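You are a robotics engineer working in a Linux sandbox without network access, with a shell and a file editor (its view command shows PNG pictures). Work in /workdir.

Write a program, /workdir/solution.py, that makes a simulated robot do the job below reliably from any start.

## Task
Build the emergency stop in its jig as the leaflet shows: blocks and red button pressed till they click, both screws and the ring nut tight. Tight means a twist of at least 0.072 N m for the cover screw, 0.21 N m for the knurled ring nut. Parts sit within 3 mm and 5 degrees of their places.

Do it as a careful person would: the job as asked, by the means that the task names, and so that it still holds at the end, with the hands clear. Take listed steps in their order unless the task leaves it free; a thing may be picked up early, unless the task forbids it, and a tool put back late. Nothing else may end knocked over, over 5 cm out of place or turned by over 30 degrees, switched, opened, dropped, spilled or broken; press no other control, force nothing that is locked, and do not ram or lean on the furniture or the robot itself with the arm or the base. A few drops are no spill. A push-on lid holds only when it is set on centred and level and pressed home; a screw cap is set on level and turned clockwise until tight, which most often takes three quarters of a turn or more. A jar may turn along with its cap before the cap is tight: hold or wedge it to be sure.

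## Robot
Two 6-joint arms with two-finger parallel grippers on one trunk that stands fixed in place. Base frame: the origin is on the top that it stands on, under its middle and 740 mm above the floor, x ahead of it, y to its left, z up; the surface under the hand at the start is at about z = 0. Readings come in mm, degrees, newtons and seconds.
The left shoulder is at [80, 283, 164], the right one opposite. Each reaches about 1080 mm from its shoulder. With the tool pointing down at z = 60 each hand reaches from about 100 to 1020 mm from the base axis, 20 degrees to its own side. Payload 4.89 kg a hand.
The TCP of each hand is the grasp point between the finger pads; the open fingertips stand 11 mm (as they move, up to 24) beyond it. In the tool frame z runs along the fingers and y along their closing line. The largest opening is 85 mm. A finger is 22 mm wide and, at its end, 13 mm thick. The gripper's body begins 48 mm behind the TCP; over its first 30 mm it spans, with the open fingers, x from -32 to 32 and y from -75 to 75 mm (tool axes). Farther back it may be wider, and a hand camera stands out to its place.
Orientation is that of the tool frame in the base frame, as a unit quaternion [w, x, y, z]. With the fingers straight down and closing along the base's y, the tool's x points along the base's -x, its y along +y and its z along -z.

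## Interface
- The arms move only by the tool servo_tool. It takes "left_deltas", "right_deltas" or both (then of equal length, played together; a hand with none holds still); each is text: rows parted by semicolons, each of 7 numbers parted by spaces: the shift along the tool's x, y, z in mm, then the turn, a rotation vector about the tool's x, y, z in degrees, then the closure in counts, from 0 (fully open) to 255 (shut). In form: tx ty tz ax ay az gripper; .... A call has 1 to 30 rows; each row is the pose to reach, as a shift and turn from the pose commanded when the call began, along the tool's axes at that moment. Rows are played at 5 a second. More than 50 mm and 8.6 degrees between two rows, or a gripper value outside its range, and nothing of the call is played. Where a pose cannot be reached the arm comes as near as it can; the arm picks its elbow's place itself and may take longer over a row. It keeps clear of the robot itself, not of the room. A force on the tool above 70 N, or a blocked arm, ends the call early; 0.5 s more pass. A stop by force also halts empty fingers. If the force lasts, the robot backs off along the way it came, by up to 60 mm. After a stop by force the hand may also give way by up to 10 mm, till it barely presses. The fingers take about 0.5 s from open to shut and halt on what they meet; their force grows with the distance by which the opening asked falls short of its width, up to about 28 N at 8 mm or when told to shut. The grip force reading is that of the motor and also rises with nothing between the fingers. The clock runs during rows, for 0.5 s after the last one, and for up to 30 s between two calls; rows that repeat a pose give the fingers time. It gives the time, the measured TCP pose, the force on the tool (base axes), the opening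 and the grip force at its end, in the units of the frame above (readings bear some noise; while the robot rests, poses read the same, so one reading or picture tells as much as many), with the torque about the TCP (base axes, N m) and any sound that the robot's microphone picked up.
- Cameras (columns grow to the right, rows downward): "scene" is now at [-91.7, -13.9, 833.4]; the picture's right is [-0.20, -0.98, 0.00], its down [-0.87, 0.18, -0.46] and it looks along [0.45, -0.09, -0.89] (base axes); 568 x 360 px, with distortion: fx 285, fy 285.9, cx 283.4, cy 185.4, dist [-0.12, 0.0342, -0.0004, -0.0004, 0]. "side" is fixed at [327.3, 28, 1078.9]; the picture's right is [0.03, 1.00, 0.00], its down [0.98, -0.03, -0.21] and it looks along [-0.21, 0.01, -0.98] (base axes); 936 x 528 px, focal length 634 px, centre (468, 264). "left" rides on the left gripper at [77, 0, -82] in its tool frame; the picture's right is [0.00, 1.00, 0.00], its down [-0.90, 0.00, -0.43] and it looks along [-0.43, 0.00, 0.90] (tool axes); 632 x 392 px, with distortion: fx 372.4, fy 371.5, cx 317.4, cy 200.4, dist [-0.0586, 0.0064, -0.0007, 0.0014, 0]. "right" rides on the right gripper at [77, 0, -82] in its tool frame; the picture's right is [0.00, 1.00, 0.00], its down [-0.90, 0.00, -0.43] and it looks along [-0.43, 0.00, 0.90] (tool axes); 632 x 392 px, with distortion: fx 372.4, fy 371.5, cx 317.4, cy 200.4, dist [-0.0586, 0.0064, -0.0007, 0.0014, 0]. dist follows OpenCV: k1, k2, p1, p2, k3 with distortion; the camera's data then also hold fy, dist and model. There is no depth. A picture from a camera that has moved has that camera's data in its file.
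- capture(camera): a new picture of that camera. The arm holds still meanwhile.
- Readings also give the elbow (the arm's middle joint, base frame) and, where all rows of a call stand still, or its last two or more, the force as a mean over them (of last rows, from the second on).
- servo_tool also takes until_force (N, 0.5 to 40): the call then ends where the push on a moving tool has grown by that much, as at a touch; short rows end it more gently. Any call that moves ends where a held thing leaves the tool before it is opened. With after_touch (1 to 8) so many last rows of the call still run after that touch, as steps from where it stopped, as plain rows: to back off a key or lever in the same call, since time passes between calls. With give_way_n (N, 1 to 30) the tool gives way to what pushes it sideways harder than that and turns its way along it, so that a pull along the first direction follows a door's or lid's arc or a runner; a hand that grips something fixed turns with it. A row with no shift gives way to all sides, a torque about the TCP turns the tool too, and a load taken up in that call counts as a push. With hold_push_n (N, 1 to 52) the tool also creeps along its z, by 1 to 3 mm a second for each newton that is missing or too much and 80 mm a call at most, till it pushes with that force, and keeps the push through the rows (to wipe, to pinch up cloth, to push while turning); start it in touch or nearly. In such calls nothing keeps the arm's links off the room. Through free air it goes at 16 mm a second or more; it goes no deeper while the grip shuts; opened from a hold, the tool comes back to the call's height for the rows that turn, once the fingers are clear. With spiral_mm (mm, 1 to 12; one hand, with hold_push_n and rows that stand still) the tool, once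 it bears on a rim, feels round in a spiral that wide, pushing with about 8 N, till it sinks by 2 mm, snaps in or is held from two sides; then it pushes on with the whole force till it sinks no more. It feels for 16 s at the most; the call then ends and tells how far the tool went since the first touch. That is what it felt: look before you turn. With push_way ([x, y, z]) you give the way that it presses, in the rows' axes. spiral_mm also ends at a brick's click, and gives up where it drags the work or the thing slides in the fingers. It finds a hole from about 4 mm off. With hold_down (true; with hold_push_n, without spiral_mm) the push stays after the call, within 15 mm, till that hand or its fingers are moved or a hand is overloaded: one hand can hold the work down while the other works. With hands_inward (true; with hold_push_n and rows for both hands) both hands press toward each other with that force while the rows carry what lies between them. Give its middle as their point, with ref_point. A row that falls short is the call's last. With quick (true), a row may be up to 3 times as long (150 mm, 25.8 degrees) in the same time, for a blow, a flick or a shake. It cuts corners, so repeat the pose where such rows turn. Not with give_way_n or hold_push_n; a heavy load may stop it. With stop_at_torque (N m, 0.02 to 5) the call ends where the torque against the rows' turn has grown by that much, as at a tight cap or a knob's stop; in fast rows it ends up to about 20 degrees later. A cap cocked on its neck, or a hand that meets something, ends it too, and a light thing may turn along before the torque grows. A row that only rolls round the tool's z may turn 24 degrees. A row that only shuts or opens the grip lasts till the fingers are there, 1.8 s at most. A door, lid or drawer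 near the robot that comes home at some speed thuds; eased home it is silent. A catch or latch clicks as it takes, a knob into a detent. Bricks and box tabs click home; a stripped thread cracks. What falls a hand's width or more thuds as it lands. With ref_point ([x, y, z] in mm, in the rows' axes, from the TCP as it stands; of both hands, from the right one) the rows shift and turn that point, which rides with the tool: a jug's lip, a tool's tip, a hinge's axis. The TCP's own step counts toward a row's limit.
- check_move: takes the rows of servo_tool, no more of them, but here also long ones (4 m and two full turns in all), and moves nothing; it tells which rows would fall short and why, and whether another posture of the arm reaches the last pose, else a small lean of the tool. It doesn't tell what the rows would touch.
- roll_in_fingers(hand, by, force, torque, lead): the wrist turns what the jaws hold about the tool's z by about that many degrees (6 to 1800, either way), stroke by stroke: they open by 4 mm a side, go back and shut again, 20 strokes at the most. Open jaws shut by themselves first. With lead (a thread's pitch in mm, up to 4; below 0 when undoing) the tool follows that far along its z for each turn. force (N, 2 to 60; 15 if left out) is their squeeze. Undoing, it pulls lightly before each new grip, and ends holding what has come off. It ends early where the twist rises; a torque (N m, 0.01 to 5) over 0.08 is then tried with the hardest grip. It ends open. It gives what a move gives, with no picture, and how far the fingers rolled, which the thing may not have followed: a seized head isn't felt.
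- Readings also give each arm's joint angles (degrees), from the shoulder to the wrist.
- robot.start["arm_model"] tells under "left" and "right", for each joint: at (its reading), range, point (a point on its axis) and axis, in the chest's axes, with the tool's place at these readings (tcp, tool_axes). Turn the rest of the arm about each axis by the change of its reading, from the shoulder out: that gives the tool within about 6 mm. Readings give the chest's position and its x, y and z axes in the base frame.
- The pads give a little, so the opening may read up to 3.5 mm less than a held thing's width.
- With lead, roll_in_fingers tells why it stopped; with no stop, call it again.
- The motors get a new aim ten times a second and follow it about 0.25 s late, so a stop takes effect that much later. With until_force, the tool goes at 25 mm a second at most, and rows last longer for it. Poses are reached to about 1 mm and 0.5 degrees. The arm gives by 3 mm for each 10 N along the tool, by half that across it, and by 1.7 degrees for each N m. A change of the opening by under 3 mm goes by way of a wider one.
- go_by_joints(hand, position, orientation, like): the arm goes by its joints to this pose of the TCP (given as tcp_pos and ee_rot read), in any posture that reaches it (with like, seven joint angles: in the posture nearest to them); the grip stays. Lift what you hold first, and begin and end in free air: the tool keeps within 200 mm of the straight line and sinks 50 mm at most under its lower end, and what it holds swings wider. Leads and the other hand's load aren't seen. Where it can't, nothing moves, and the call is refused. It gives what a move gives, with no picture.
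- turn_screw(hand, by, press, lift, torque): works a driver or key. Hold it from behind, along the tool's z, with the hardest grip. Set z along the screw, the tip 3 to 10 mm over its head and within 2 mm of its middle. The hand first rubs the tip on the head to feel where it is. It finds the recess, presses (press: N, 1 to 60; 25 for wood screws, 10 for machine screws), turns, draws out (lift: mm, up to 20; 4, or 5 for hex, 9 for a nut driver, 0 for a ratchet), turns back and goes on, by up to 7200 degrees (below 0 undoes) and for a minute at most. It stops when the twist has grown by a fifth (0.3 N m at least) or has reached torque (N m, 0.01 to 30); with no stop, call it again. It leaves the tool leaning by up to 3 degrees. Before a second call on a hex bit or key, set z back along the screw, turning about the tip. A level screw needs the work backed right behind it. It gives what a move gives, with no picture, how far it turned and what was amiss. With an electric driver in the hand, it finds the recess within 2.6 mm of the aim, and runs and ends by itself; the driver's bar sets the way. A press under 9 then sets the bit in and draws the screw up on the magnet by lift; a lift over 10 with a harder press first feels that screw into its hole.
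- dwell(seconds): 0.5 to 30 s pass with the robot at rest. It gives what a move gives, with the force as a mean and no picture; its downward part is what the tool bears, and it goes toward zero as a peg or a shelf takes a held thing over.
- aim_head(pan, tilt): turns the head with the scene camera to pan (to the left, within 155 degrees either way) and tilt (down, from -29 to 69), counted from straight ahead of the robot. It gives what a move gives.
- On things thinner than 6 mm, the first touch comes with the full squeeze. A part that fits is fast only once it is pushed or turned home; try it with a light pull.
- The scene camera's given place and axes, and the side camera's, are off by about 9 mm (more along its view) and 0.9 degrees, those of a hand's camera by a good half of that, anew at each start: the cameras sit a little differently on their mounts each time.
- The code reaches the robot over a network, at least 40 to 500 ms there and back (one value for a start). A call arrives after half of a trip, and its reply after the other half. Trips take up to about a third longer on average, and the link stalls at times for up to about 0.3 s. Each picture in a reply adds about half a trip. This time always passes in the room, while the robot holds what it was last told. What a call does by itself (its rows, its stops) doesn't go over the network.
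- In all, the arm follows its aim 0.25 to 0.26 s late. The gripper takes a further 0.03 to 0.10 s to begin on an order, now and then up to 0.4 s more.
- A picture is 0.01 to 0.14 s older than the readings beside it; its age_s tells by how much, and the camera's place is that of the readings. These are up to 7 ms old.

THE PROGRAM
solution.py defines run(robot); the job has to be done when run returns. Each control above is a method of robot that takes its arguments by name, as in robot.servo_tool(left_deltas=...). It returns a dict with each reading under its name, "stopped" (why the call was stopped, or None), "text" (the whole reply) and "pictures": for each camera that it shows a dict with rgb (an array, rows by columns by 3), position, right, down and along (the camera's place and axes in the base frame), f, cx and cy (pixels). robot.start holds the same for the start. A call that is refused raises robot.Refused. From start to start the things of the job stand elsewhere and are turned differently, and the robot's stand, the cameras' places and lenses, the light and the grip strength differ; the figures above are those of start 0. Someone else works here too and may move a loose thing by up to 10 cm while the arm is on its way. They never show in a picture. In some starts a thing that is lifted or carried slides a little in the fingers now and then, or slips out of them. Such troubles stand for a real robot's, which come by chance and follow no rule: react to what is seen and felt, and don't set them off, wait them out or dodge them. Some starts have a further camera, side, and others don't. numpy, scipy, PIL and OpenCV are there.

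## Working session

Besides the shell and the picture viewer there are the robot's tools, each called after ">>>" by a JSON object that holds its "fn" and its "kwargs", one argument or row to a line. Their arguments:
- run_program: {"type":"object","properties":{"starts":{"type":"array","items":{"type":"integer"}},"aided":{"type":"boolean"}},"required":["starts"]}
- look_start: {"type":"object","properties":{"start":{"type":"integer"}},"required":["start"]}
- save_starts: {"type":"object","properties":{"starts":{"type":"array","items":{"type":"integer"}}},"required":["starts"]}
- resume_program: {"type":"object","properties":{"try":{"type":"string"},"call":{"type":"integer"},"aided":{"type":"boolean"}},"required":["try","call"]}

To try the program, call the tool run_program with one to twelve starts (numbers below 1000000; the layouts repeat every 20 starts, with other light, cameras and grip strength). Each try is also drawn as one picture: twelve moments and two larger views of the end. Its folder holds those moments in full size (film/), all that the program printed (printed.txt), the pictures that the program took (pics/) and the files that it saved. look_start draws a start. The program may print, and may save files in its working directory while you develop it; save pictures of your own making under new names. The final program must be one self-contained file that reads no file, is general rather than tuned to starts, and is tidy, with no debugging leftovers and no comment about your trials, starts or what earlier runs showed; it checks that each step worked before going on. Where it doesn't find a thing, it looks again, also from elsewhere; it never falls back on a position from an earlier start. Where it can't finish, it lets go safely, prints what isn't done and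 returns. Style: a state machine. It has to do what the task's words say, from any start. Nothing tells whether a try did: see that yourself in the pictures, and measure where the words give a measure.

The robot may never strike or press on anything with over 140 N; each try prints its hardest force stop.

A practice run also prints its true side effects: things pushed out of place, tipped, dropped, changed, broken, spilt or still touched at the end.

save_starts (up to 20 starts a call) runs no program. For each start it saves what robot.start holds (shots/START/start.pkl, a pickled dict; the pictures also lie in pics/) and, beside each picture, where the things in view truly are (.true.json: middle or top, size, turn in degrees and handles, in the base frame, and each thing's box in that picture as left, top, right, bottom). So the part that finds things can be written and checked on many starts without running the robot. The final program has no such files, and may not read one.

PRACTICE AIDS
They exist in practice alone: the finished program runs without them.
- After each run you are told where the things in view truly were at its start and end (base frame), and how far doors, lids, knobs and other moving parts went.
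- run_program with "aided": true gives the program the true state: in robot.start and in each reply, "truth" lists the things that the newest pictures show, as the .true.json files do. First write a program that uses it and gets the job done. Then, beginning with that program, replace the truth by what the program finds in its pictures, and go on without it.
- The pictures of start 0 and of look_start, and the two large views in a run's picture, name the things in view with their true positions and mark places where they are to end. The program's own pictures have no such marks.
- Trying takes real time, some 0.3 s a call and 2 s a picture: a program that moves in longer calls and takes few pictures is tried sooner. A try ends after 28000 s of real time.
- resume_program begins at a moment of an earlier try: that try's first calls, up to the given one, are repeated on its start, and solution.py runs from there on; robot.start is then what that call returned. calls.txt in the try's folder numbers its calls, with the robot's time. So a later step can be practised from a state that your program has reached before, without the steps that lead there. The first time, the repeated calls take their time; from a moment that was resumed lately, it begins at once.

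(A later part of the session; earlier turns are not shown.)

View /workdir/v/a.png

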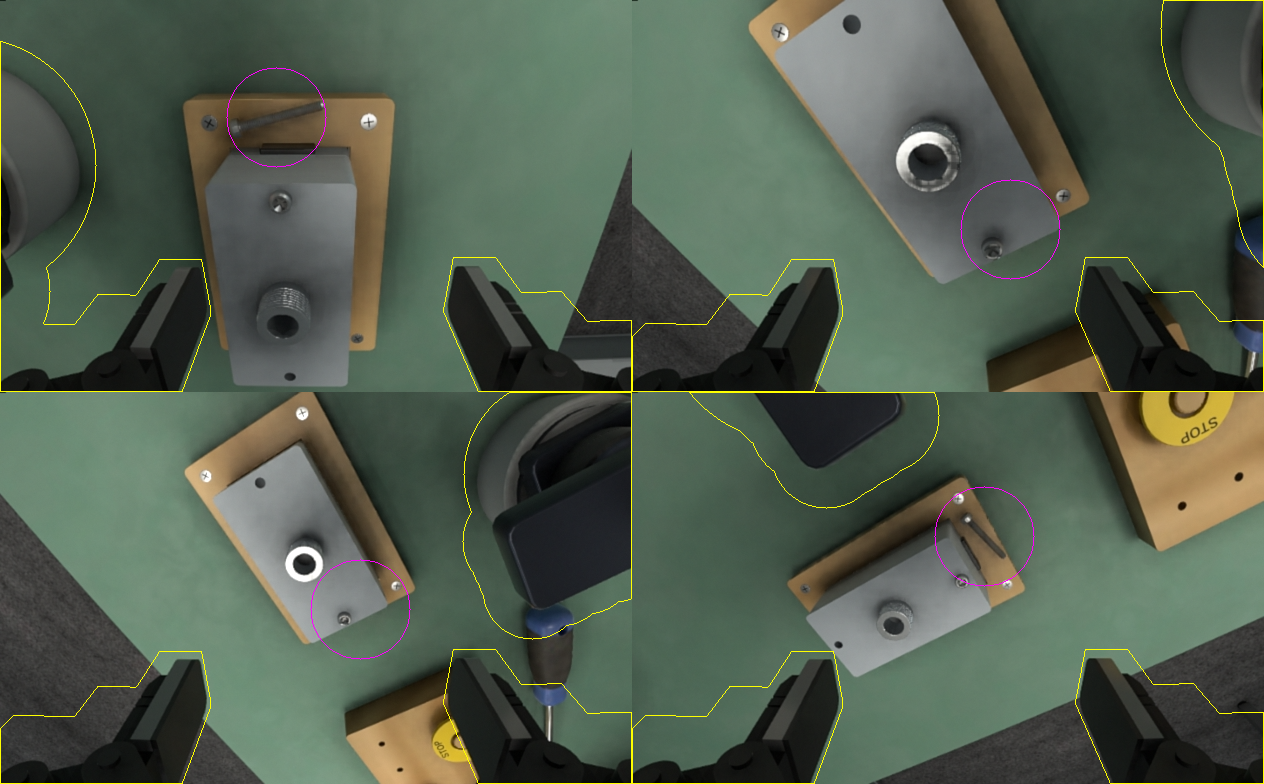

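```bash
cd /workdir && wc -l src/*.py && cat src/a_head.py src/e_motion.py
```

```text
   132 src/a_head.py
   232 src/b_shapes.py
    82 src/c_kin.py
   447 src/d_vision.py
   330 src/e_motion.py
   221 src/f_grips.py
   139 src/g_scout.py
   240 src/h_hands.py
   115 src/i_driver.py
   224 src/j_job.py
  2162 total
"""Builds an emergency stop in its jig with a two-armed robot.

The job is a state machine (class Job) that follows the leaflet: two contact
blocks, the terminal block, the cover, two screws, the legend ring, the ring
nut and the red button.  Lengths are in mm, angles in degrees, forces in N.
"""
import itertools
import math
from collections import Counter
from dataclasses import dataclass, replace
from enum import Enum
from functools import cached_property

import cv2
import numpy as np
from scipy.ndimage import gaussian_filter1d
from scipy.sparse.csgraph import dijkstra
from scipy.spatial.transform import Rotation


class Failed(Exception):
    """A step did not work."""


class Blocked(Failed):
    """The arm has no clear way to a pose."""


class Dropped(Failed):
    """The thing in the hand has left it."""


class Missing(Failed):
    """A part that was set into its place is not there."""

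    def __init__(self, part):
        super().__init__(f"the {part.name} is not in its seat")
        self.part = part


# ---------------------------------------------------------------- geometry

UP = np.array([0.0, 0.0, 1.0])
DOWNWARD = np.diag([-1.0, 1.0, -1.0])


def vec(*values):
    return np.array(values, float)


def norm(v):
    return np.linalg.norm(v, axis=-1)


def unit(v):
    return v / np.maximum(norm(v)[..., None], 1e-9)


def wrap(angle, period=360.0):
    return (angle + period / 2) % period - period / 2


def bearing(v):
    return math.degrees(math.atan2(v[1], v[0]))


def toward(angle):
    return vec(math.cos(math.radians(angle)), math.sin(math.radians(angle)), 0)


def turn(rotvec):
    return Rotation.from_rotvec(np.array(rotvec, float), degrees=True).as_matrix()


def rotvec_of(matrix):
    return Rotation.from_matrix(matrix).as_rotvec(degrees=True)


def swing(a, b):
    """Rotation vector of the shortest turn from direction a to direction b."""
    axis = np.cross(a, b)
    return unit(axis) * math.degrees(math.atan2(norm(axis), np.dot(a, b)))


@dataclass(eq=False)
class Pose:
    """A rigid placement: origin p and axes R (columns)."""
    p: np.ndarray
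    R: np.ndarray

    def __matmul__(self, other):
        return Pose(self.p + self.R @ other.p, self.R @ other.R)

    def inv(self):
        return Pose(-self.R.T @ self.p, self.R.T)

    def apply(self, points):
        return np.asarray(points, float) @ self.R.T + self.p

    def shifted(self, shift):
        return Pose(self.p + shift, self.R)

    def raised(self, height):
        return self.shifted(height * UP)

    def at_height(self, z):
        return self.raised(z - self.p[2])

    def turned(self, rotvec, about=None):
        """This pose after a turn round a point (its origin if left out), in base axes."""
        about, R = self.p if about is None else about, turn(rotvec)
        return Pose(about + R @ (self.p - about), R @ self.R)

    def angle_to(self, other):
        return float(norm(rotvec_of(self.R.T @ other.R)))

    @property
    def yaw(self):
        return bearing(self.R[:, 0])

    @property
    def tilt(self):
        return math.degrees(math.acos(np.clip(self.R[2, 2], -1, 1)))


def upright(x=0.0, y=0.0, z=0.0, yaw=0.0):
    return Pose(vec(x, y, z), turn([0, 0, yaw]))


def pointing_down(p, yaw=0.0, lean=0.0):
    """A tool pose; lean > 0 swings the fingertips away from the camera."""
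    return Pose(np.array(p, float), turn([0, 0, yaw]) @ turn([0, -lean, 0]) @ DOWNWARD)


# ------------------------------------------------------------------ motion

FREE_GAP = 14.0     # kept from things on the way between two places
PARKED_GAP = 40.0   # kept between the arms on top of what the robot itself asks for


@dataclass(eq=False)
class Load:
    """A thing in the fingers, its pose in the tool frame and its width."""
    thing: Thing
    pose: Pose
    width: float
    end: Pose = None        # the tool's pose where the thing is to go
    before: object = None   # the load as the other hand had it, if it was passed on


def tool_spheres(opening, load=None):
    spheres = gripper_spheres(opening)
    if load is None:
        return spheres
    centres, radii = load.thing.shape.spheres
    return join([spheres, (load.pose.apply(centres), radii)])


def arms_gap(a, b, between_hands=25.0):
    """By how much two arms (sphere groups) are farther apart than the robot asks for."""
    links_a, links_b = join(a[:3]), join(b[:3])
    return np.min([gap(links_a, links_b) - 48, gap(links_a, b[3]) - 25,
                   gap(a[3], links_b) - 25, gap(a[3], b[3]) - between_hands], axis=0)


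class Arm:
    """One arm: its readings, the pose it was last sent to (aim), and its moves."""

    def __init__(self, rig, hand):
        self.rig, self.hand = rig, hand
        start = rig.readings
        self.base = np.add(start["arm_model"][hand]["point"][0], start["chest position"])
        self.aim, self.aim_doubt = self.pose, 1.0
        self.mount = self.pose.inv() @ camera_pose(start["pictures"][hand])
        self.opening, self.load = 85.0, None

    def read(self, name):
        return np.array(self.rig.readings[f"{self.hand}_{name}"], float)

    @property
    def pose(self):
        return Pose(self.read("tcp_pos"), Rotation.from_quat(np.roll(self.read("ee_rot"), -1)).as_matrix())

    @property
    def force(self):
        return self.read("contact_force")

    @property
    def width(self):
        return float(self.read("width"))

    @property
    def partner(self):
        return self.rig.arms[OTHER[self.hand]]

    # What the arm takes up, and how much room it has.

    def skeleton(self, poses):
        return Skeleton(self.hand, self.base, np.array([q.p for q in poses]), np.array([q.R for q in poses]))

    def tool(self):
        return tool_spheres(max(self.width, self.opening), self.load)

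    def body(self, poses=None, tool=None):
        return self.skeleton(poses or [self.pose]).spheres(tool or self.tool())

    def own_room(self, poses, tool):
        """By how much each gap to the arm itself, the mast and the walls exceeds its least (poses x kinds)."""
        bones = self.skeleton(poses)
        upper, fore, wrist, hand = bones.spheres(tool)
        centres, radii = whole = join([upper, fore, wrist, hand])
        walls = np.minimum(centres - ROOM[0], ROOM[1] - centres).min(-1) - radii
        post = column(self.partner.base)
        return np.c_[np.where(bones.reachable, 500, -500), gap(wrist, upper) - 45, gap(hand, upper) - 22,
                     gap(hand, fore) - 10, gap(whole, MAST) - 12, gap(hand, post) - 25,
                     gap(join([fore, wrist]), post) - 48, walls[:, len(upper[1]):].min(1)]

    def bench_room(self, poses, tool, without=()):
        """The least gap to the bench and the things on it, for each pose."""
        centres, radii = spheres = join(self.body(poses, tool)[1:])
        lowest = (centres[..., 2] - radii).min(1)
        gaps = [lowest - self.rig.floor]
        for thing in self.rig.standing():
            if thing not in without and thing.top + 60 > lowest.min():
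                gaps.append(thing.gap(spheres) - thing.doubt)
        return np.min(gaps, axis=0)

    def room(self, poses, tool):
        return np.c_[self.own_room(poses, tool), self.bench_room(poses, tool) - FREE_GAP,
                     arms_gap(self.body(poses, tool), self.partner.body())]

    def stations(self, heights, roll):
        """Upright poses round the arm's base, with its last joint at this angle."""
        spots = [pointing_down(self.base * (1 - UP) + radius * toward(angle) + z * UP)
                 for z in heights for radius in (290, 390, 490, 590) for angle in range(-140, 141, 20)]
        return [pointing_down(q.p, heading + roll) for q, heading in zip(spots, self.skeleton(spots).heading)]

    def lookouts(self, target, distance, aside=0.0):
        """Roomy poses from which the camera sees the target that far ahead (and aside), nearest first."""
        poses = [pointing_down(0 * UP, yaw, lean) for lean in (0, -15, 15) for yaw in range(0, 360, 30)]
        poses = [q.shifted(target - (q @ self.mount).apply([aside, -0.06 * distance, distance])) for q in poses]
        tool = self.tool()
        room = np.c_[self.own_room(poses, tool), self.bench_room(poses, tool) - FREE_GAP].min(1)
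        costs = [self.aim.angle_to(q) + 10 * (180 - q.tilt) + 8 * max(30 - r, 0) for q, r in zip(poses, room)]
        return [poses[i] for i in np.argsort(costs) if room[i] > 5]

    def view_of(self, picture):
        links = [(c[0], r) for c, r in self.body()[:3] + self.partner.body()]
        feet = beads(self.base * (1 - UP), self.partner.base * (1 - UP), 64, 2)
        return View(picture, self, join(links + [feet, MAST, MAST_BAR.spheres()]))

    def look(self):
        return self.view_of(self.rig.call("capture", camera=self.hand)["pictures"][self.hand])

    # Paths.

    def between(self, a, b, step, angle=8.0):
        """Poses after a up to b, turning the way that the last joint can go."""
        bones = self.skeleton([a, b])
        leans, yaws = [swing(-UP, q.R[:, 2]) for q in (a, b)], []
        for q, lean, rough in zip((a, b), leans, bones.heading + bones.roll):
            yaws.append(rough + wrap(bearing((turn(-lean) @ q.R @ DOWNWARD)[:, 0]) - rough))
        count = max(1, math.ceil(norm(b.p - a.p) / step),
                    math.ceil((norm(leans[1] - leans[0]) + abs(yaws[1] - yaws[0])) / angle))
        share = np.arange(1, count + 1)[:, None] / count
        axes = turn(leans[0] + share * (leans[1] - leans[0])) @ turn((yaws[0] + share * (yaws[1] - yaws[0])) * UP)
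        return [Pose(p, R @ DOWNWARD) for p, R in zip(a.p + share * (b.p - a.p), axes)]

    def route(self, goal, tool):
        """The corners of a clear way to the goal: a lazy search over a grid of stations."""
        ends = [self.aim, goal]
        end_room = self.room(ends, tool)
        if end_room[1].min() < -FREE_GAP:
            raise Blocked(f"the {self.hand} arm has no room at its goal")
        lifts = [(end.at_height(z), np.minimum(room, 0)) for end, room in zip(ends, end_room)
                 for z in (end.p[2] + 40, 200, 270, 340, 430, 540, 650) if z > end.p[2]]
        rolls = np.clip(self.skeleton(ends).roll, -150, 150)
        grid = [q for roll in rolls for q in self.stations((220, 340, 480, 650), roll)]
        nodes = ends + [q for q, _ in lifts] + grid
        room = self.room(nodes, tool)
        least = np.vstack([end_room] + [r for _, r in lifts] + [0 * room[-len(grid):]])
        keep = np.flatnonzero((room >= np.minimum(least, 0) - 1).all(1))
        nodes, least = [nodes[i] for i in keep], np.minimum(room[keep], 0) - 1.5
        bones = self.skeleton(nodes)
        places = np.c_[bones.p, 1.5 * bones.roll, 2 * bones.heading, 100 * bones.R[:, :, 2]]
        costs, clear = norm(places[:, None] - places) + 60, set()
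        for _ in range(400):
            before = dijkstra(costs, indices=1, return_predecessors=True)[1]
            way = [0]
            while way[-1] not in (1, -9999):
                way.append(before[way[-1]])
            if way[-1] != 1:
                break
            for i, j in zip(way, way[1:]):
                if (i, j) not in clear:
                    poses = [nodes[i]] + self.between(nodes[i], nodes[j], 16, 6)
                    if (np.abs(np.diff(self.skeleton(poses).roll)).max() > 40
                            or (self.room(poses, tool) < np.minimum(least[i], least[j])).any()):
                        costs[i, j] = costs[j, i] = 0
                        break
                    clear.add((i, j))
            else:
                return [nodes[i] for i in way]
        raise Blocked(f"the {self.hand} arm finds no clear way")

    # Moves.

    def rows(self, poses):
        closure = int(round(np.clip(3 * (85 - self.opening), 0, 255)))
        steps = [self.aim.inv() @ q for q in poses]
        return "; ".join(" ".join(f"{v:.2f}" for v in (*d.p, *rotvec_of(d.R))) + f" {closure}" for d in steps)

    def send(self, poses, **options):
        """Plays one call's worth of poses; tells whether it was stopped on the way."""
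        reply = self.rig.call("servo_tool", **{f"{self.hand}_deltas": self.rows(poses)}, **options)
        goal, here = poses[-1], self.pose
        self.aim_doubt += 0.02 + (norm(goal.p - self.aim.p) / 200) ** 2
        stopped = bool(reply["stopped"]) or "out of reach" in reply["text"]
        if stopped or "hold_push_n" in options:
            self.take_aim()
        elif norm(self.force) < 2:
            trust = self.aim_doubt / (self.aim_doubt + 1)
            self.aim_doubt *= 1 - trust
            self.aim = goal.turned(trust * rotvec_of(here.R @ goal.R.T)).shifted(trust * (here.p - goal.p))
        else:
            self.aim = goal
        self.check_load()
        return stopped

    def take_aim(self):
        """After a call that steered by itself: the aim is the pose without the arm's give."""
        here = self.pose
        give = here.R.T @ self.force * vec(0.15, 0.15, 0.3) * (norm(self.force) > 2)
        self.aim, self.aim_doubt = here.shifted(-here.R @ give), 2.0

    def check_load(self):
        if self.load and self.opening == 0 and self.width < 0.35 * self.load.width:
            thing, self.load = self.load.thing, None
            thing.lose(self.pose.p)
            raise Dropped(f"the {thing.name} has left the {self.hand} hand")

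    def play(self, poses, **options):
        while poses:
            count = 1
            while count < min(30, len(poses)) and self.aim.angle_to(poses[count]) < 165:
                count += 1
            if self.send(poses[:count], **options):
                return True
            poses = poses[count:]
        return False

    def line(self, goal, step=25.0, rest=0):
        """Straight to the goal, through free air."""
        if self.play(self.between(self.aim, goal, step) + [goal] * rest):
            raise Blocked(f"the {self.hand} arm was stopped short of its goal")

    def touch(self, goal, force=3.0, step=4.0):
        """Slowly toward the goal; tells whether something was met first."""
        return self.play(self.between(self.aim, goal, step), until_force=force)

    def settle(self, goal, within=0.8):
        """To the goal, correcting until the reading agrees with it."""
        if norm(self.aim.p - goal.p) > 1 or self.aim.angle_to(goal) > 0.5:
            self.line(goal, 10)
        for _ in range(6):
            error = self.pose.p - goal.p
            if norm(error) < within:
                break
            self.line(self.aim.shifted(-0.6 * error))

    def go(self, goal):
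        """To the goal by a clear way."""
        self.follow(self.route(goal, self.tool()))

    def follow(self, corners):
        poses = [q for a, b in zip(corners, corners[1:]) for q in self.between(a, b, 32 if self.load else 45)]
        if self.play(poses + corners[-1:] * 2):
            raise Blocked(f"the {self.hand} arm was stopped on its way")

    def travel(self, goal, onward=()):
        """To the goal, once the other arm has left room there and at the onward poses."""
        self.make_room([goal, *onward])
        try:
            corners = self.route(goal, self.tool())
        except Blocked:
            over = [end.at_height(max(end.p[2], 270)) for end in (self.aim, goal)]
            self.make_room([goal, *onward, *over, *self.between(*over, 150, 60)])
            corners = self.route(goal, self.tool())
        self.follow(corners)

    def draw_up(self, z):
        """Straight up to this height, yielding sideways so that a wedged load does not lift what it is in."""
        if norm(self.force[:2]) < 2:
            return self.line(self.aim.at_height(z), 6)
        self.play(self.between(self.aim, self.aim.at_height(z), 2), give_way_n=1.5)
        self.take_aim()
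        self.line(self.aim.at_height(z), 6)

    def back_off(self, distance):
        self.line(self.aim.shifted(-distance * self.aim.R[:, 2]))

    def open(self, opening):
        self.opening = opening
        self.send([self.aim] * 3)

    def parking(self, body):
        """Where this arm can stand clear of the other one's body (at several poses), best first."""
        spots = self.stations((430, 650), float(np.clip(self.skeleton([self.aim]).roll[0], -120, 120)))
        tool = self.tool()
        fits = np.c_[self.own_room(spots, tool), self.bench_room(spots, tool) - 2 * FREE_GAP].min(1) > 5
        spots = [self.aim] + [q for q, ok in zip(spots, fits) if ok]
        (centres, radii), *rest = self.body(spots, tool)
        fixed = len(column(self.base)[1])
        mine = [(centres[:, fixed:], radii[fixed:]), *rest]
        gaps = np.min([arms_gap(mine, [(c[i], r) for c, r in body]) for i in range(len(body[0][0]))], axis=0)
        costs = np.array([norm(q.p - self.aim.p) for q in spots]) - 20 * np.minimum(gaps, 2 * PARKED_GAP)
        if gaps[0] > PARKED_GAP:
            costs[0] = -np.inf
        return [(spots[i], gaps[i]) for i in np.argsort(costs) if gaps[i] > 0]

    def make_room(self, poses):
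        """Parks the other arm where it leaves room for this one at these poses."""
        other = self.partner
        for attempt in range(2):
            for spot, _ in other.parking(self.body([self.aim] + poses))[:4]:
                if spot is other.aim or succeeds(other.go, spot):
                    return
            if attempt == 0 and not any(succeeds(self.go, q) for q, _ in self.parking(other.body())[1:4]):
                break
        raise Blocked(f"the {other.hand} arm cannot get out of the way")


def succeeds(move, *arguments):
    try:
        move(*arguments)
    except Blocked:
        return False
    return True


class Rig:
    """The robot, its latest readings and what is known of the bench."""

    def __init__(self, robot, things):
        self.robot, self.readings, self.things = robot, dict(robot.start), things
        self.floor = 300.0      # the hands stay above this until the bench has been seen
        self.clicks = 0
        self.arms = {hand: Arm(self, hand) for hand in SIDE}

    def call(self, control, **arguments):
        try:
            reply = getattr(self.robot, control)(**arguments)
        except self.robot.Refused as refusal:
            raise Blocked(f"{control} was refused: {refusal}") from refusal
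        self.readings.update(reply)
        self.clicks += any(sound in str(reply.get("heard")) for sound in ("snap", "click"))
        return reply

    def standing(self):
        """The things whose place is known and that are in no hand."""
        held = [arm.load.thing for arm in self.arms.values() if arm.load]
        return [t for t in self.things if t.pose is not None and t not in held]
```

```bash
cd /workdir && cat src/f_grips.py src/i_driver.py
```

```text
# ------------------------------------------------------------------- grips

HOVER = 75.0        # the hand looks at a thing from this far behind its grip
STAND_OFF = 85.0    # from this far back a hand closes in on a thing in the other one
SPARE = 18.0        # so much wider than a thing the fingers open, where there is room
LEANS = (0, 8, -8, 16, -16, 28, -28, 45, -45, 55, -55)


@dataclass
class Pinch:
    """Where the pads close on a shape."""
    point: tuple
    width: float
    depth: float            # how far beyond the TCP that point then lies
    axis: int = None        # the shape's axis along which they close; None if it is round
    cost: float = 0.0


PINCHES = {
    CONTACT: [Pinch((0, y, 33), 32, 16, 0, 0.8 * abs(y)) for y in (0, 4, -4)]
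    + [Pinch((x, 0, 33), 14, 17, 1, 45 + 0.8 * abs(x)) for x in (0, 8, -8)],
    TERMINAL: [Pinch((0, y, 33), 38, 15.5, 0, 0.8 * abs(y)) for y in (0, 4, -4)]
    + [Pinch((x, 0, 33), 12, 17, 1, 45 + 0.8 * abs(x)) for x in (0, 10, -10)],
    COVER: [Pinch((x, 0, 22), 58, 10, 1, 0.8 * abs(x)) for x in (0, 12, -12, 25, -25)],
    SCREW: [Pinch((0, 0, 42), 9, 13)],
    RING: [Pinch((0, 0, 2), 54, 17.5)],
    NUT: [Pinch((0, 0, 6.5), 32, 19)],
    BUTTON: [Pinch((0, 0, 28), 40, 15.5)],
    DRIVER: [Pinch((0, 0, 140), 33, 11), Pinch((0, 0, 112), 25, 12, cost=60)],
}
PINCHES_LYING = {       # these leave the usual place free for the other hand
    CONTACT: [Pinch((0, 0, 9), 32, 16, 0, 10), Pinch((0, 0, 9), 14, 17, 1, 10)],
    TERMINAL: [Pinch((0, 0, 9), 38, 15.5, 0, 10), Pinch((0, 0, 9), 12, 17, 1, 10)],
    COVER: [Pinch((40 * sx, 0, 17), 58, 10, 1, 10) for sx in BOTH]
    + [Pinch((44 * sx, 12 * sy, 17), 34, 12, 2, 10) for sx in BOTH for sy in BOTH],
    SCREW: [Pinch((0, 0, 14), 4.8, 21, cost=10)],
}


@dataclass(eq=False)
class Grip:
    """One way to take a thing, and the tool's pose where the thing is to go."""
    tool: Pose
    width: float
    opening: float
    cost: float
    arm: Arm = None
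    end: Pose = None

    @property
    def hover(self):
        return self.tool.shifted(-HOVER * self.tool.R[:, 2])


def lean_of(tool):
    return 180 - tool.tilt


def closing_lines(thing, pinch):
    """The bearings of the level lines along which the jaws can close on the thing."""
    if pinch.axis is None and abs(thing.pose.R[2, 2]) > 0.98:
        return thing.pose.yaw + np.arange(0, 360, 15)
    line = np.cross(UP, thing.pose.R[:, 2]) if pinch.axis is None else thing.pose.R[:, pinch.axis]
    return [bearing(line), bearing(-line)] if abs(line[2]) < 0.2 else []


def grips_on(thing):
    grips = []
    for pinch in PINCHES[thing.shape] + PINCHES_LYING.get(thing.shape, []) * thing.lying:
        for line, lean in itertools.product(closing_lines(thing, pinch), LEANS):
            tool = pointing_down(thing.pose.apply(pinch.point), line - 90, lean)
            tool = tool.shifted(-pinch.depth * tool.R[:, 2])
            lowest = tool.apply([(x, 0, fingertip(pinch.width)) for x in (-11, 11)])[:, 2].min()
            lift = max(0.0, thing.ground + 1.5 - lowest)
            cost = pinch.cost + 1.5 * abs(lean) + 3 * lift
            grips += [Grip(tool.raised(lift), pinch.width, pinch.width + spare, cost + extra)
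                      for spare, extra in ((SPARE, 0), (SPARE / 2, 20))]
    return grips


def strain(arm, poses, tool, without=()):
    """A cost for each pose: infinite where the arm cannot stand, small where it has ample room."""
    own, bench = arm.own_room(poses, tool).min(1), arm.bench_room(poses, tool, without)
    bar = MAST_BAR.gap(*arm.body(poses, tool)[3])
    cost = np.maximum(25 - own, 0) + 2 * np.maximum(6 - bench, 0) + 0.5 * np.clip(-bar, 0, 30)
    return np.where((own > 0) & (bench > 0), cost, np.inf)


def crowding(arm, poses, tool):
    """A cost for the room that the other arm can leave to this one at these poses."""
    gaps = [g for _, g in arm.partner.parking(arm.body(poses, tool))]
    return max(0.0, PARKED_GAP - max(gaps)) if gaps else np.inf


def reachable_grips(arms, thing, grips):
    """The grips that one of the arms can take, cheapest first."""
    found = []
    for arm, opening in itertools.product(arms, {g.opening for g in grips}):
        some, tool = [g for g in grips if g.opening == opening], tool_spheres(opening)
        costs = np.max([strain(arm, [g.tool.shifted(-back * g.tool.R[:, 2]) for g in some], tool, [thing])
                        for back in (0, 25, HOVER)], axis=0)
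        fits = thing.gap(arm.body([g.tool for g in some], tool)[3]) > 0
        found += [replace(g, arm=arm, cost=g.cost + cost + 0.02 * norm(g.tool.p - arm.aim.p))
                  for g, cost, ok in zip(some, costs, fits) if ok and cost < np.inf]
    return sorted(found, key=lambda g: g.cost)


def sweep_strain(arm, poses, tool, without=()):
    """A cost for the room that the hand has to roll both ways from each pose."""
    return np.sum([np.minimum(strain(arm, [q.turned(angle * UP) for q in poses], tool, without), 40)
                   for angle in (-90, -45, 45, 90)], axis=0)


def ending_at(seats, sweeping=False):
    """A function that gives the best tool pose that brings a load to one of the seats (pose, cost), and its cost."""
    def ending(arm, load):
        ends = [(seat @ load.pose.inv(), cost) for seat, cost in seats]
        ends = [(end, cost) for end, cost in ends if lean_of(end) < 60]
        if not ends:
            return None, np.inf
        poses, tool = [end for end, _ in ends], tool_spheres(load.width + 8)
        costs = np.max([strain(arm, [q.raised(h) for q in poses], tool, [load.thing]) for h in (0, 60)], axis=0)
        costs += [cost + 1.5 * lean_of(end) for end, cost in ends]
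        if sweeping:
            costs += 0.3 * sweep_strain(arm, poses, tool, [load.thing])
        return poses[np.argmin(costs)], costs.min()
    return ending


def choose_grip(arms, thing, ending, shunned=()):
    """The cheapest way to take the thing and bring it to its end, or None."""
    best, first = None, np.inf
    for grip in reachable_grips(arms, thing, grips_on(thing)):
        if best and (grip.cost > best.cost - 10 or grip.cost > first + 45):
            break
        if any(g.arm is grip.arm and g.tool.angle_to(grip.tool) < 12 for g in shunned):
            continue
        end, cost = ending(grip.arm, Load(thing, grip.tool.inv() @ thing.pose, grip.width))
        cost += grip.cost
        if cost < (best.cost if best else np.inf):
            cost += crowding(grip.arm, [grip.tool, grip.hover], tool_spheres(grip.opening))
            cost += crowding(grip.arm, [end, end.raised(60)], tool_spheres(grip.opening))
            if cost < (best.cost if best else np.inf):
                first, best = min(first, grip.cost), replace(grip, end=end, cost=cost)
    return best


def upright_holds(arm, thing, ending):
    """The ways (load, cost) in which the arm could hold the thing from above and bring it to its end."""
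    model, holds = replace(thing, pose=upright(z=100), ground=0.0), []
    for grip in grips_on(model):
        if grip.cost < 1 and abs(wrap(grip.tool.yaw, 90)) < 1:
            load = Load(thing, grip.tool.inv() @ model.pose, grip.width)
            load.end, cost = ending(arm, load)
            holds += [(load, cost)] if cost < np.inf else []
    return holds


def hands_gap(one, other):
    """The least gap between two hands that hold a thing like this, while either of them is open."""
    apart, gaps = one.pose @ other.pose.inv(), []
    for a, b in ((SPARE, 0), (0, SPARE)):
        centres, radii = gripper_spheres(other.width + b)
        gaps.append(gap(gripper_spheres(one.width + a), (apart.apply(centres), radii)))
    return min(gaps)


def meeting(giver, load, hold):
    """A hand's best pose for passing its load on (hold: as the other hand is to have it), and its cost."""
    taker, apart = giver.partner, hold.pose @ load.pose.inv()
    if hands_gap(load, hold) < 0 or abs(apart.R[2, 2]) > 0.9:
        return None, np.inf
    across, up = unit(UP - apart.R[:, 2]), -unit(UP + apart.R[:, 2])
    taking = [Pose(vec(x, y, z), turn((yaw - 90 * SIDE[taker.hand]) * UP) @ [across, np.cross(up, across), up])
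              for x in (220, 300, 380) for y in (-90, 0, 90) for z in (170, 260, 340) for yaw in (0, 30, -30)]
    giving, tools = [q @ apart for q in taking], [tool_spheres(held.width + SPARE) for held in (hold, load)]
    costs = np.array([0.03 * norm(q.p - giver.aim.p) + 2 * max(lean_of(q) - 50, 0) for q in giving])
    for arm, poses, tool in zip((taker, giver), (taking, giving), tools):
        costs += np.max([strain(arm, [q.shifted(-back * q.R[:, 2]) for q in poses], tool, [load.thing])
                         for back in (0, STAND_OFF)], axis=0)
    room = np.minimum(arms_gap(taker.body(taking, tools[0]), giver.body(giving, tools[1]), -np.inf),
                      giver.bench_room(giving, tool_spheres(load.width, load), [load.thing]) - 2 * FREE_GAP)
    costs += np.where(room > 5, 3 * np.maximum(12 - room, 0), np.inf)
    return giving[np.argmin(costs)], costs.min()


def best_meeting(giver, load, holds):
    """Among the other hand's holds (load, cost): the giver's pose, the cost and the hold that suit best."""
    best = None, np.inf, None
    for hold, extra in holds[giver.partner]:
        pose, cost = meeting(giver, load, hold)
        cost += extra + 4 * max(5 - hands_gap(load, hold), 0)
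        if cost < best[1]:
            best = pose, cost, hold
    return best


def turning_poses(arm, point, tool, without=()):
    """Upright poses at the point from which the hand can roll, with their costs, best first."""
    poses = [pointing_down(point, yaw) for yaw in range(0, 360, 15)]
    costs = np.max([strain(arm, [q.raised(h) for q in poses], tool, without) for h in (0, 50)], axis=0)
    costs += sweep_strain(arm, poses, tool, without) + [0.03 * arm.aim.angle_to(q) for q in poses]
    costs += 0.1 * norm(point - arm.aim.p) + crowding(arm, [poses[np.argmin(costs)]], tool)
    return [(poses[i], costs[i]) for i in np.argsort(costs) if costs[i] < np.inf]


def resting_places(rig, thing, tilt):
    """Seats (pose, cost) with this tilt at the roomiest places on the bench, among the arms and the other things."""
    others = [t for t in rig.standing() if t is not thing]
    bases = np.array([arm.base * (1 - UP) for arm in rig.arms.values()])
    outline = np.vstack([bases] + [t.pose.apply(t.shape.corners) for t in others if t.shape is not LEAFLET])
    hull = cv2.convexHull(outline[:, :2].astype(np.float32))
    spots = np.array([(x, y, 20.0) for x in range(-100, 500, 20) for y in range(-400, 401, 20)
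                      if cv2.pointPolygonTest(hull, (x, y), True) > 15])
    dots = spots[:, None], np.zeros(1)
    room = np.min([t.gap(dots) for t in others] + [gap(dots, MAST) - 30, gap(dots, (bases, np.full(2, 170)))], axis=0)
    rests = [resting(thing.shape, turn(tilt) @ turn(spin * UP)) for spin in range(0, 360, 180 if thing.shape.period else 90)]
    return [(upright(*spots[i, :2], 0, yaw) @ rest, max(80 - room[i], 0))
            for i in np.argsort(-room)[:16:4] for yaw in range(0, 360, 45) for rest in rests]


# ------------------------------------------------------------- screwdriver

FROM_BEHIND = Pose(vec(0, 0, 181.5), np.diag([1.0, -1.0, -1.0]))     # the driver in the hand that works it
HANDLE = 33.0
SCREW_TWIST = 0.135
STROKES = 10


class Screwdriver:
    """One hand lifts the driver from the bench, the other takes it from behind and works it."""

    def __init__(self, hands, thing, heads):
        self.hands, self.rig, self.thing, self.heads = hands, hands.rig, thing, heads
        self.length = None      # from the working hand's TCP to the tip

    @property
    def holder(self):
        return next((arm for arm in self.rig.arms.values() if arm.load and arm.load.thing is self.thing), None)

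    def hold(self):
        """Gets the driver into the hand that is to work it; gives that arm."""
        if self.holder is None:
            holds = {}
            for arm in self.rig.arms.values():
                options = [turning_poses(arm, head + FROM_BEHIND.p, tool_spheres(HANDLE)) for head in self.heads]
                cost = 0.2 * sum(o[0][1] for o in options) if all(options) else np.inf
                holds[arm] = [(Load(self.thing, FROM_BEHIND, HANDLE), cost)]
            self.length = self.hands.fetch(self.thing, None, holds).load.pose.p[2]
        return self.holder

    def put_back(self):
        """Lays the driver down where it was found."""
        home, arm = self.thing.home, self.holder
        if arm is None:
            if self.thing.pose is None:
                self.hands.scout.locate(self.thing)
            if norm(self.thing.middle - home.apply(DRIVER.middle)) < 25 and self.thing.pose.angle_to(home) < 15:
                return
            arm = self.hands.fetch(self.thing, ending_at([(home, 0)]))
        elif arm.load.pose.R[2, 2] < -0.9:
            arm = self.hands.pass_on(arm, {arm.partner: [(arm.load.before, 0)]})
        self.hands.set_down(arm, home)

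    def effort(self, arm):
        """The clockwise twist that the hand gives and the weight that it bears, as means of several readings."""
        readings = []
        for _ in range(5):
            self.rig.call("dwell", seconds=0.5)
            readings.append((arm.read("wrist_torque")[2], -arm.force[2]))
        return np.mean(readings, axis=0)

    def keep_length(self, arm):
        """A picture tells the tip's direction better than its distance: moves it along the line of sight."""
        pose, eye = arm.load.pose, arm.mount.p
        tip = eye + (pose.p - eye) * (self.length - eye[2]) / (pose.p[2] - eye[2])
        arm.load.pose = Pose(tip, turn(swing(pose.p, tip)) @ pose.R)

    def tighten(self, head):
        """Turns a screw (head: the top of its head, in the case's frame) till it is tight."""
        arm, case = self.hold(), self.hands.case

        def tool_at(point, yaw):
            """The pose with the tip at the point and the TCP right above it."""
            tip = arm.load.pose.p
            return pointing_down(point + norm(tip) * UP, yaw) @ Pose(0 * UP, turn(swing(tip, UP)))

        options = turning_poses(arm, case.pose.apply(head) + FROM_BEHIND.p, tool_spheres(HANDLE))
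        if not options:
            raise Failed("the driver cannot be brought over the screw")
        yaw = options[0][0].yaw + 180
        arm.travel(tool_at(case.pose.apply(head) + 26 * UP, yaw + 50), [options[0][0].turned(-90 * UP)])
        idle = self.effort(arm)
        for offset in scatter(STROKES, 0.4):
            point = self.hands.line_up(arm).apply(head) + offset
            self.keep_length(arm)
            arm.touch(tool_at(point + 16 * UP, yaw + 50))
            if arm.touch(arm.aim.raised(-28), 3, 1.5):
                self.length = arm.pose.p[2] - point[2] - 1
                self.keep_length(arm)
                tight = self.turn(arm, idle[0])
                self.draw_out(arm, idle[1])
                if tight:
                    return
            arm.line(arm.aim.raised(14))
            arm.line(tool_at(point + 22 * UP, yaw + 50))
        raise Failed("the driver gets no hold in the screw")

    def turn(self, arm, idle):
        """With the tip on the head: presses and turns clockwise; tells whether the twist has got there."""
        pressing = {"hold_push_n": 9, "push_way": list(-arm.aim.R[2])}
        start, left, slack = arm.aim, 140.0, True
        while left > 0:
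            steps = np.arange(1, 31) * 2.0 if slack else np.arange(1, 3) * 2.0
            options = {"stop_at_torque": 0.07} if slack else {}
            slack &= not arm.send([arm.aim.turned(-a * UP) for a in steps[steps <= left + 2]], **pressing, **options)
            left = 140 - start.angle_to(arm.aim) - 2
            twist = self.effort(arm)[0] - idle
            slack &= twist < 0.05
            if twist > SCREW_TWIST:
                return True
        return False

    def draw_out(self, arm, idle):
        """Lifts the tip out of the recess; a tip that is still twisted sticks and would take the case along."""
        low = arm.pose
        for _ in range(4):
            low = low.turned(3 * UP)
            arm.line(low, 6, rest=1)
            arm.line(low.raised(6), 2)
            if self.effort(arm)[1] < idle + 1:
                return
            arm.touch(low, 6, 1.5)
        raise Failed("the driver sticks in the screw")
```

```bash
cd /workdir && cat src/h_hands.py
```

```text
# ---------------------------------------------------------------- handling

@dataclass
class Seat:
    """Where a part goes, in the case's frame, and what it meets on the way there."""
    pose: Pose
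    rim: float              # it bears this far above the seat if it misses the opening
    hover: float            # from this far above the seat it is lined up
    push: float             # how hard it is pressed in
    clicks: bool = False
    thread: float = 0.0     # it stops this far above the seat till it is screwed down
    slack: float = 2.5      # within this of its stop it counts as in


def scatter(count, pitch=0.6):
    """Level offsets that spread evenly round an aim, nearest first."""
    return [pitch * math.sqrt(k) * toward(137.5 * k) for k in range(count)]


class Hands:
    """Takes things, sets them down and fits them into the case."""

    def __init__(self, rig, scout, case):
        self.rig, self.scout, self.case = rig, scout, case

    def take(self, thing, ending):
        """Picks the thing up so that it can be brought to its end; gives the arm, or None if there is no grip."""
        shunned = []
        for _ in range(8):
            if thing.pose is None:
                self.scout.locate(thing)
            grip, planned = choose_grip(self.scout.free_arms(), thing, ending, shunned), thing.pose
            if grip is None:
                if thing.doubt <= 1:
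                    return None
                self.scout.examine(thing)
                continue
            arm = grip.arm
            arm.opening = grip.opening
            if not succeeds(arm.travel, grip.hover, [grip.tool]):
                shunned.append(grip)
                continue
            view = arm.look()
            self.scout.confirm(view, thing)
            if (thing.pose is None or norm(thing.middle - planned.apply(thing.shape.middle)) > 5
                    or thing.pose.angle_to(planned) > 8 or self.scout.neighbour_moved(view, thing)):
                continue
            if self.grasp(thing, replace(grip, tool=thing.pose @ planned.inv() @ grip.tool)):
                return arm
            shunned.append(grip)
        raise Failed(f"the {thing.name} could not be picked up")

    def grasp(self, thing, grip):
        """From the hover down to the thing and up again with it; tells whether it is in the hand."""
        arm, thing.home = grip.arm, thing.home or thing.pose
        if self.close_on(arm, grip.tool, Load(thing, grip.tool.inv() @ thing.pose, grip.width, grip.end)):
            arm.line(arm.aim.raised(45), 10)
            return True
        arm.open(grip.opening)
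        arm.line(grip.hover)
        return False

    @staticmethod
    def close_on(arm, tool, load):
        """Feels its way to the tool pose and shuts; tells whether the fingers have met the load."""
        if arm.touch(tool, 4):
            return False
        arm.settle(tool)
        miss = tool.inv().apply(arm.pose.p) * (1, 0, 1)
        arm.open(0)
        if not -3.5 < arm.width - load.width < 2.5:
            return False
        arm.load = replace(load, pose=load.pose.shifted(-miss), width=arm.width)
        return True

    def fetch(self, thing, ending, holds=None):
        """Gets the thing into a hand that can bring it to its end, and gives that arm.  A thing that lies is
        passed from hand to hand (holds: how each may have it then); one that rests badly is first moved."""
        for _ in range(4):
            if thing.pose is None:
                self.scout.locate(thing)
            if thing.lying:
                holds = holds or {arm: upright_holds(arm, thing, ending) for arm in self.rig.arms.values()}
                arm = self.take(thing, lambda arm, load: best_meeting(arm, load, holds)[:2])
                if arm:
                    return self.pass_on(arm, holds)
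            arm = ending and self.take(thing, ending)
            if arm:
                return arm
            arms = (self.take(thing, ending_at(resting_places(self.rig, thing, tilt))) for tilt in RESTS[thing.shape])
            arm = next(filter(None, arms), None)
            if arm is None:
                break
            self.set_down(arm, arm.load.end @ arm.load.pose)
            thing.ground, thing.doubt = 0.0, 2.0
            self.scout.examine(thing)
        if thing.pose is not None:
            self.scout.disbelieve(thing)
        raise Failed(f"no hand can bring the {thing.name} to its place")

    def pass_on(self, giver, holds):
        """Passes the load to the other hand and gives that arm."""
        taker, load = giver.partner, giver.load
        pose, _, hold = best_meeting(giver, load, holds)
        if hold is None:
            raise Failed(f"the hands find no place to pass the {load.thing.name} on")
        taker.opening = hold.width + SPARE
        giver.travel(pose)
        self.measure_load(giver)
        away = np.sign(hold.pose.inv().p[2] - load.pose.inv().p[2])
        shifted = [replace(hold, pose=hold.pose @ upright(z=-away * z), before=load) for z in range(0, 13, 2)]
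        hold = next((h for h in shifted if hands_gap(load, h) > 2), shifted[0])
        tool = giver.pose @ load.pose @ hold.pose.inv()
        back = tool.shifted(-STAND_OFF * tool.R[:, 2])
        taker.go(back)
        if not self.close_on(taker, tool, hold):
            taker.open(hold.width + SPARE)
            taker.line(back)
            raise Failed(f"the {load.thing.name} could not be passed from hand to hand")
        giver.load = None
        giver.open(load.width + SPARE)
        giver.back_off(STAND_OFF)
        taker.open(0)
        return taker

    @staticmethod
    def measure_load(arm, in_doubt=False):
        """Looks how the thing sits in the fingers; gives the view.
        A screw's tip is easily mistaken for a hole behind it, so it is searched for only in doubt."""
        view, load = arm.look(), arm.load
        arm.check_load()
        load.pose = fit_held(view, load.thing.shape, load.pose, in_doubt or load.thing.shape is not SCREW)[0]
        return view

    def set_down(self, arm, pose):
        """Brings the load to this pose, lowers it till it bears and lets go."""
        arm.travel((pose @ arm.load.pose.inv()).raised(45))
        self.measure_load(arm)
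        end = pose @ arm.load.pose.inv()
        if not arm.touch(end.raised(8)):
            arm.touch(end.raised(-4), step=1.5)
        self.let_go(arm)

    def put_away(self, arm):
        """Sets the load down where it was first found, or else at a free place."""
        thing = arm.load.thing
        places = [(q, 200 + cost) for tilt in RESTS[thing.shape] for q, cost in resting_places(self.rig, thing, tilt)]
        end, cost = ending_at([(thing.home @ upright(yaw=yaw), 0) for yaw in (0, 180)] + places)(arm, arm.load)
        if cost == np.inf:
            raise Failed(f"there is no place to set the {thing.name} down")
        self.set_down(arm, end @ arm.load.pose)

    @staticmethod
    def let_go(arm, back=50.0):
        load, arm.load = arm.load, None
        load.thing.pose = arm.pose @ load.pose
        arm.open(load.width + 9)
        arm.back_off(back)

    def assembly(self):
        """The shape of the case with what has been fitted to it."""
        shape = CASE
        for part in self.rig.things:
            if part.fitted:
                shape = shape.carrying(part.shape, self.case.pose.inv() @ part.pose)
        return shape

    def line_up(self, arm, in_doubt=False):
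        """Measures the load and the case in one picture; gives the case's pose as this hand sees it."""
        view, load = self.measure_load(arm, in_doubt), arm.load
        held = Thing(load.thing.name, load.thing.shape, view.tool @ load.pose)
        sighting = Sighting(view, self.assembly(), lambda x: (view.pose, slid(self.case.pose, x)), [held])
        x, agreement = best_fit(sighting, (0.4, 0.4, 0.3), [np.zeros(3)])
        return slid(self.case.pose, x) if agreement > 0.4 else self.case.pose

    def insert(self, arm, seat, place):
        """Lowers the load into its seat (place: the seat's pose, turned the way that the hand holds it).
        Where it bears on the rim, it is lifted and tried a little aside."""
        arm.travel((self.case.pose @ place @ arm.load.pose.inv()).raised(seat.hover))
        silent = 0
        for attempt in range(5):
            end = self.line_up(arm, attempt > 2) @ place @ arm.load.pose.inv()
            arm.line(end.raised(seat.hover))
            clear, clicks = end.raised(seat.rim + 3), self.rig.clicks
            if arm.touch(clear):
                clear = clear.at_height(arm.aim.p[2] + 3)
            for offset in scatter(8, 0.6 + 0.15 * attempt):
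                arm.line(clear.shifted(offset))
                down = self.press_in(arm, seat, end.p[2] + seat.thread)
                if self.rig.clicks > clicks if seat.clicks else down:
                    return
                arm.draw_up(clear.p[2])
                silent += down
                if silent > 2:
                    raise Failed(f"the {arm.load.thing.name} goes down but does not click")
            arm.line(arm.aim.at_height(end.p[2] + seat.hover), 6)
        raise Failed(f"the {arm.load.thing.name} does not go into its place")

    def press_in(self, arm, seat, bottom):
        """Presses the load straight down, harder once it is past the rim; tells whether it has got down."""
        clicks = self.rig.clicks
        for push in (seat.push, 2 * seat.push):
            arm.touch(arm.aim.at_height(bottom - 3 - 0.4 * push), push, 1.5)
            height = arm.pose.p[2] - bottom
            if height + seat.thread > seat.rim - 2.5 or (self.rig.clicks > clicks if seat.clicks else height < 2.5):
                break
        return height < seat.slack

    def stand_over(self, point, opening):
        """Brings an open hand upright to the point, with room to roll; gives the arm and its pose."""
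        tool = tool_spheres(opening)
        options = [(cost, arm, pose) for arm in self.scout.free_arms()
                   for pose, cost in turning_poses(arm, point, tool)[:2]]
        for _, arm, pose in sorted(options, key=lambda option: option[0]):
            arm.opening = opening
            if succeeds(arm.travel, pose.raised(45), [pose.turned(a * UP) for a in (-90, 0, 90)]):
                if not arm.touch(pose.raised(3), 4):
                    return arm, pose
                arm.line(pose.raised(45))
        raise Failed("no hand can stand upright over the thread")

    def screw_down(self, part, point, width, pitch, angle, torque):
        """Rolls a screw or nut down with the fingers, by that angle at the most;
        tells whether the twist has twice stopped them at the same place."""
        arm, pose = self.stand_over(point, width + 10)
        rolled, stops = 0.0, []
        while rolled < angle - 10 and len(stops) < 2:
            arm.settle(pose)
            reply = self.rig.call("roll_in_fingers", hand=arm.hand, by=min(360.0, angle - rolled),
                                  force=15, torque=torque, lead=pitch)
            arm.take_aim()
            arm.open(width + 10)
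            rolled += reply["fingers rolled"]
            stops = stops[:reply["fingers rolled"] < 45] + [reply["stopped"]] * bool(reply["stopped"])
        arm.line(pose.raised(55))
        if stops and "nothing" in stops[-1] and rolled < 360:
            raise Missing(part)
        return len(stops) == 2 and "twist" in stops[-1]
```

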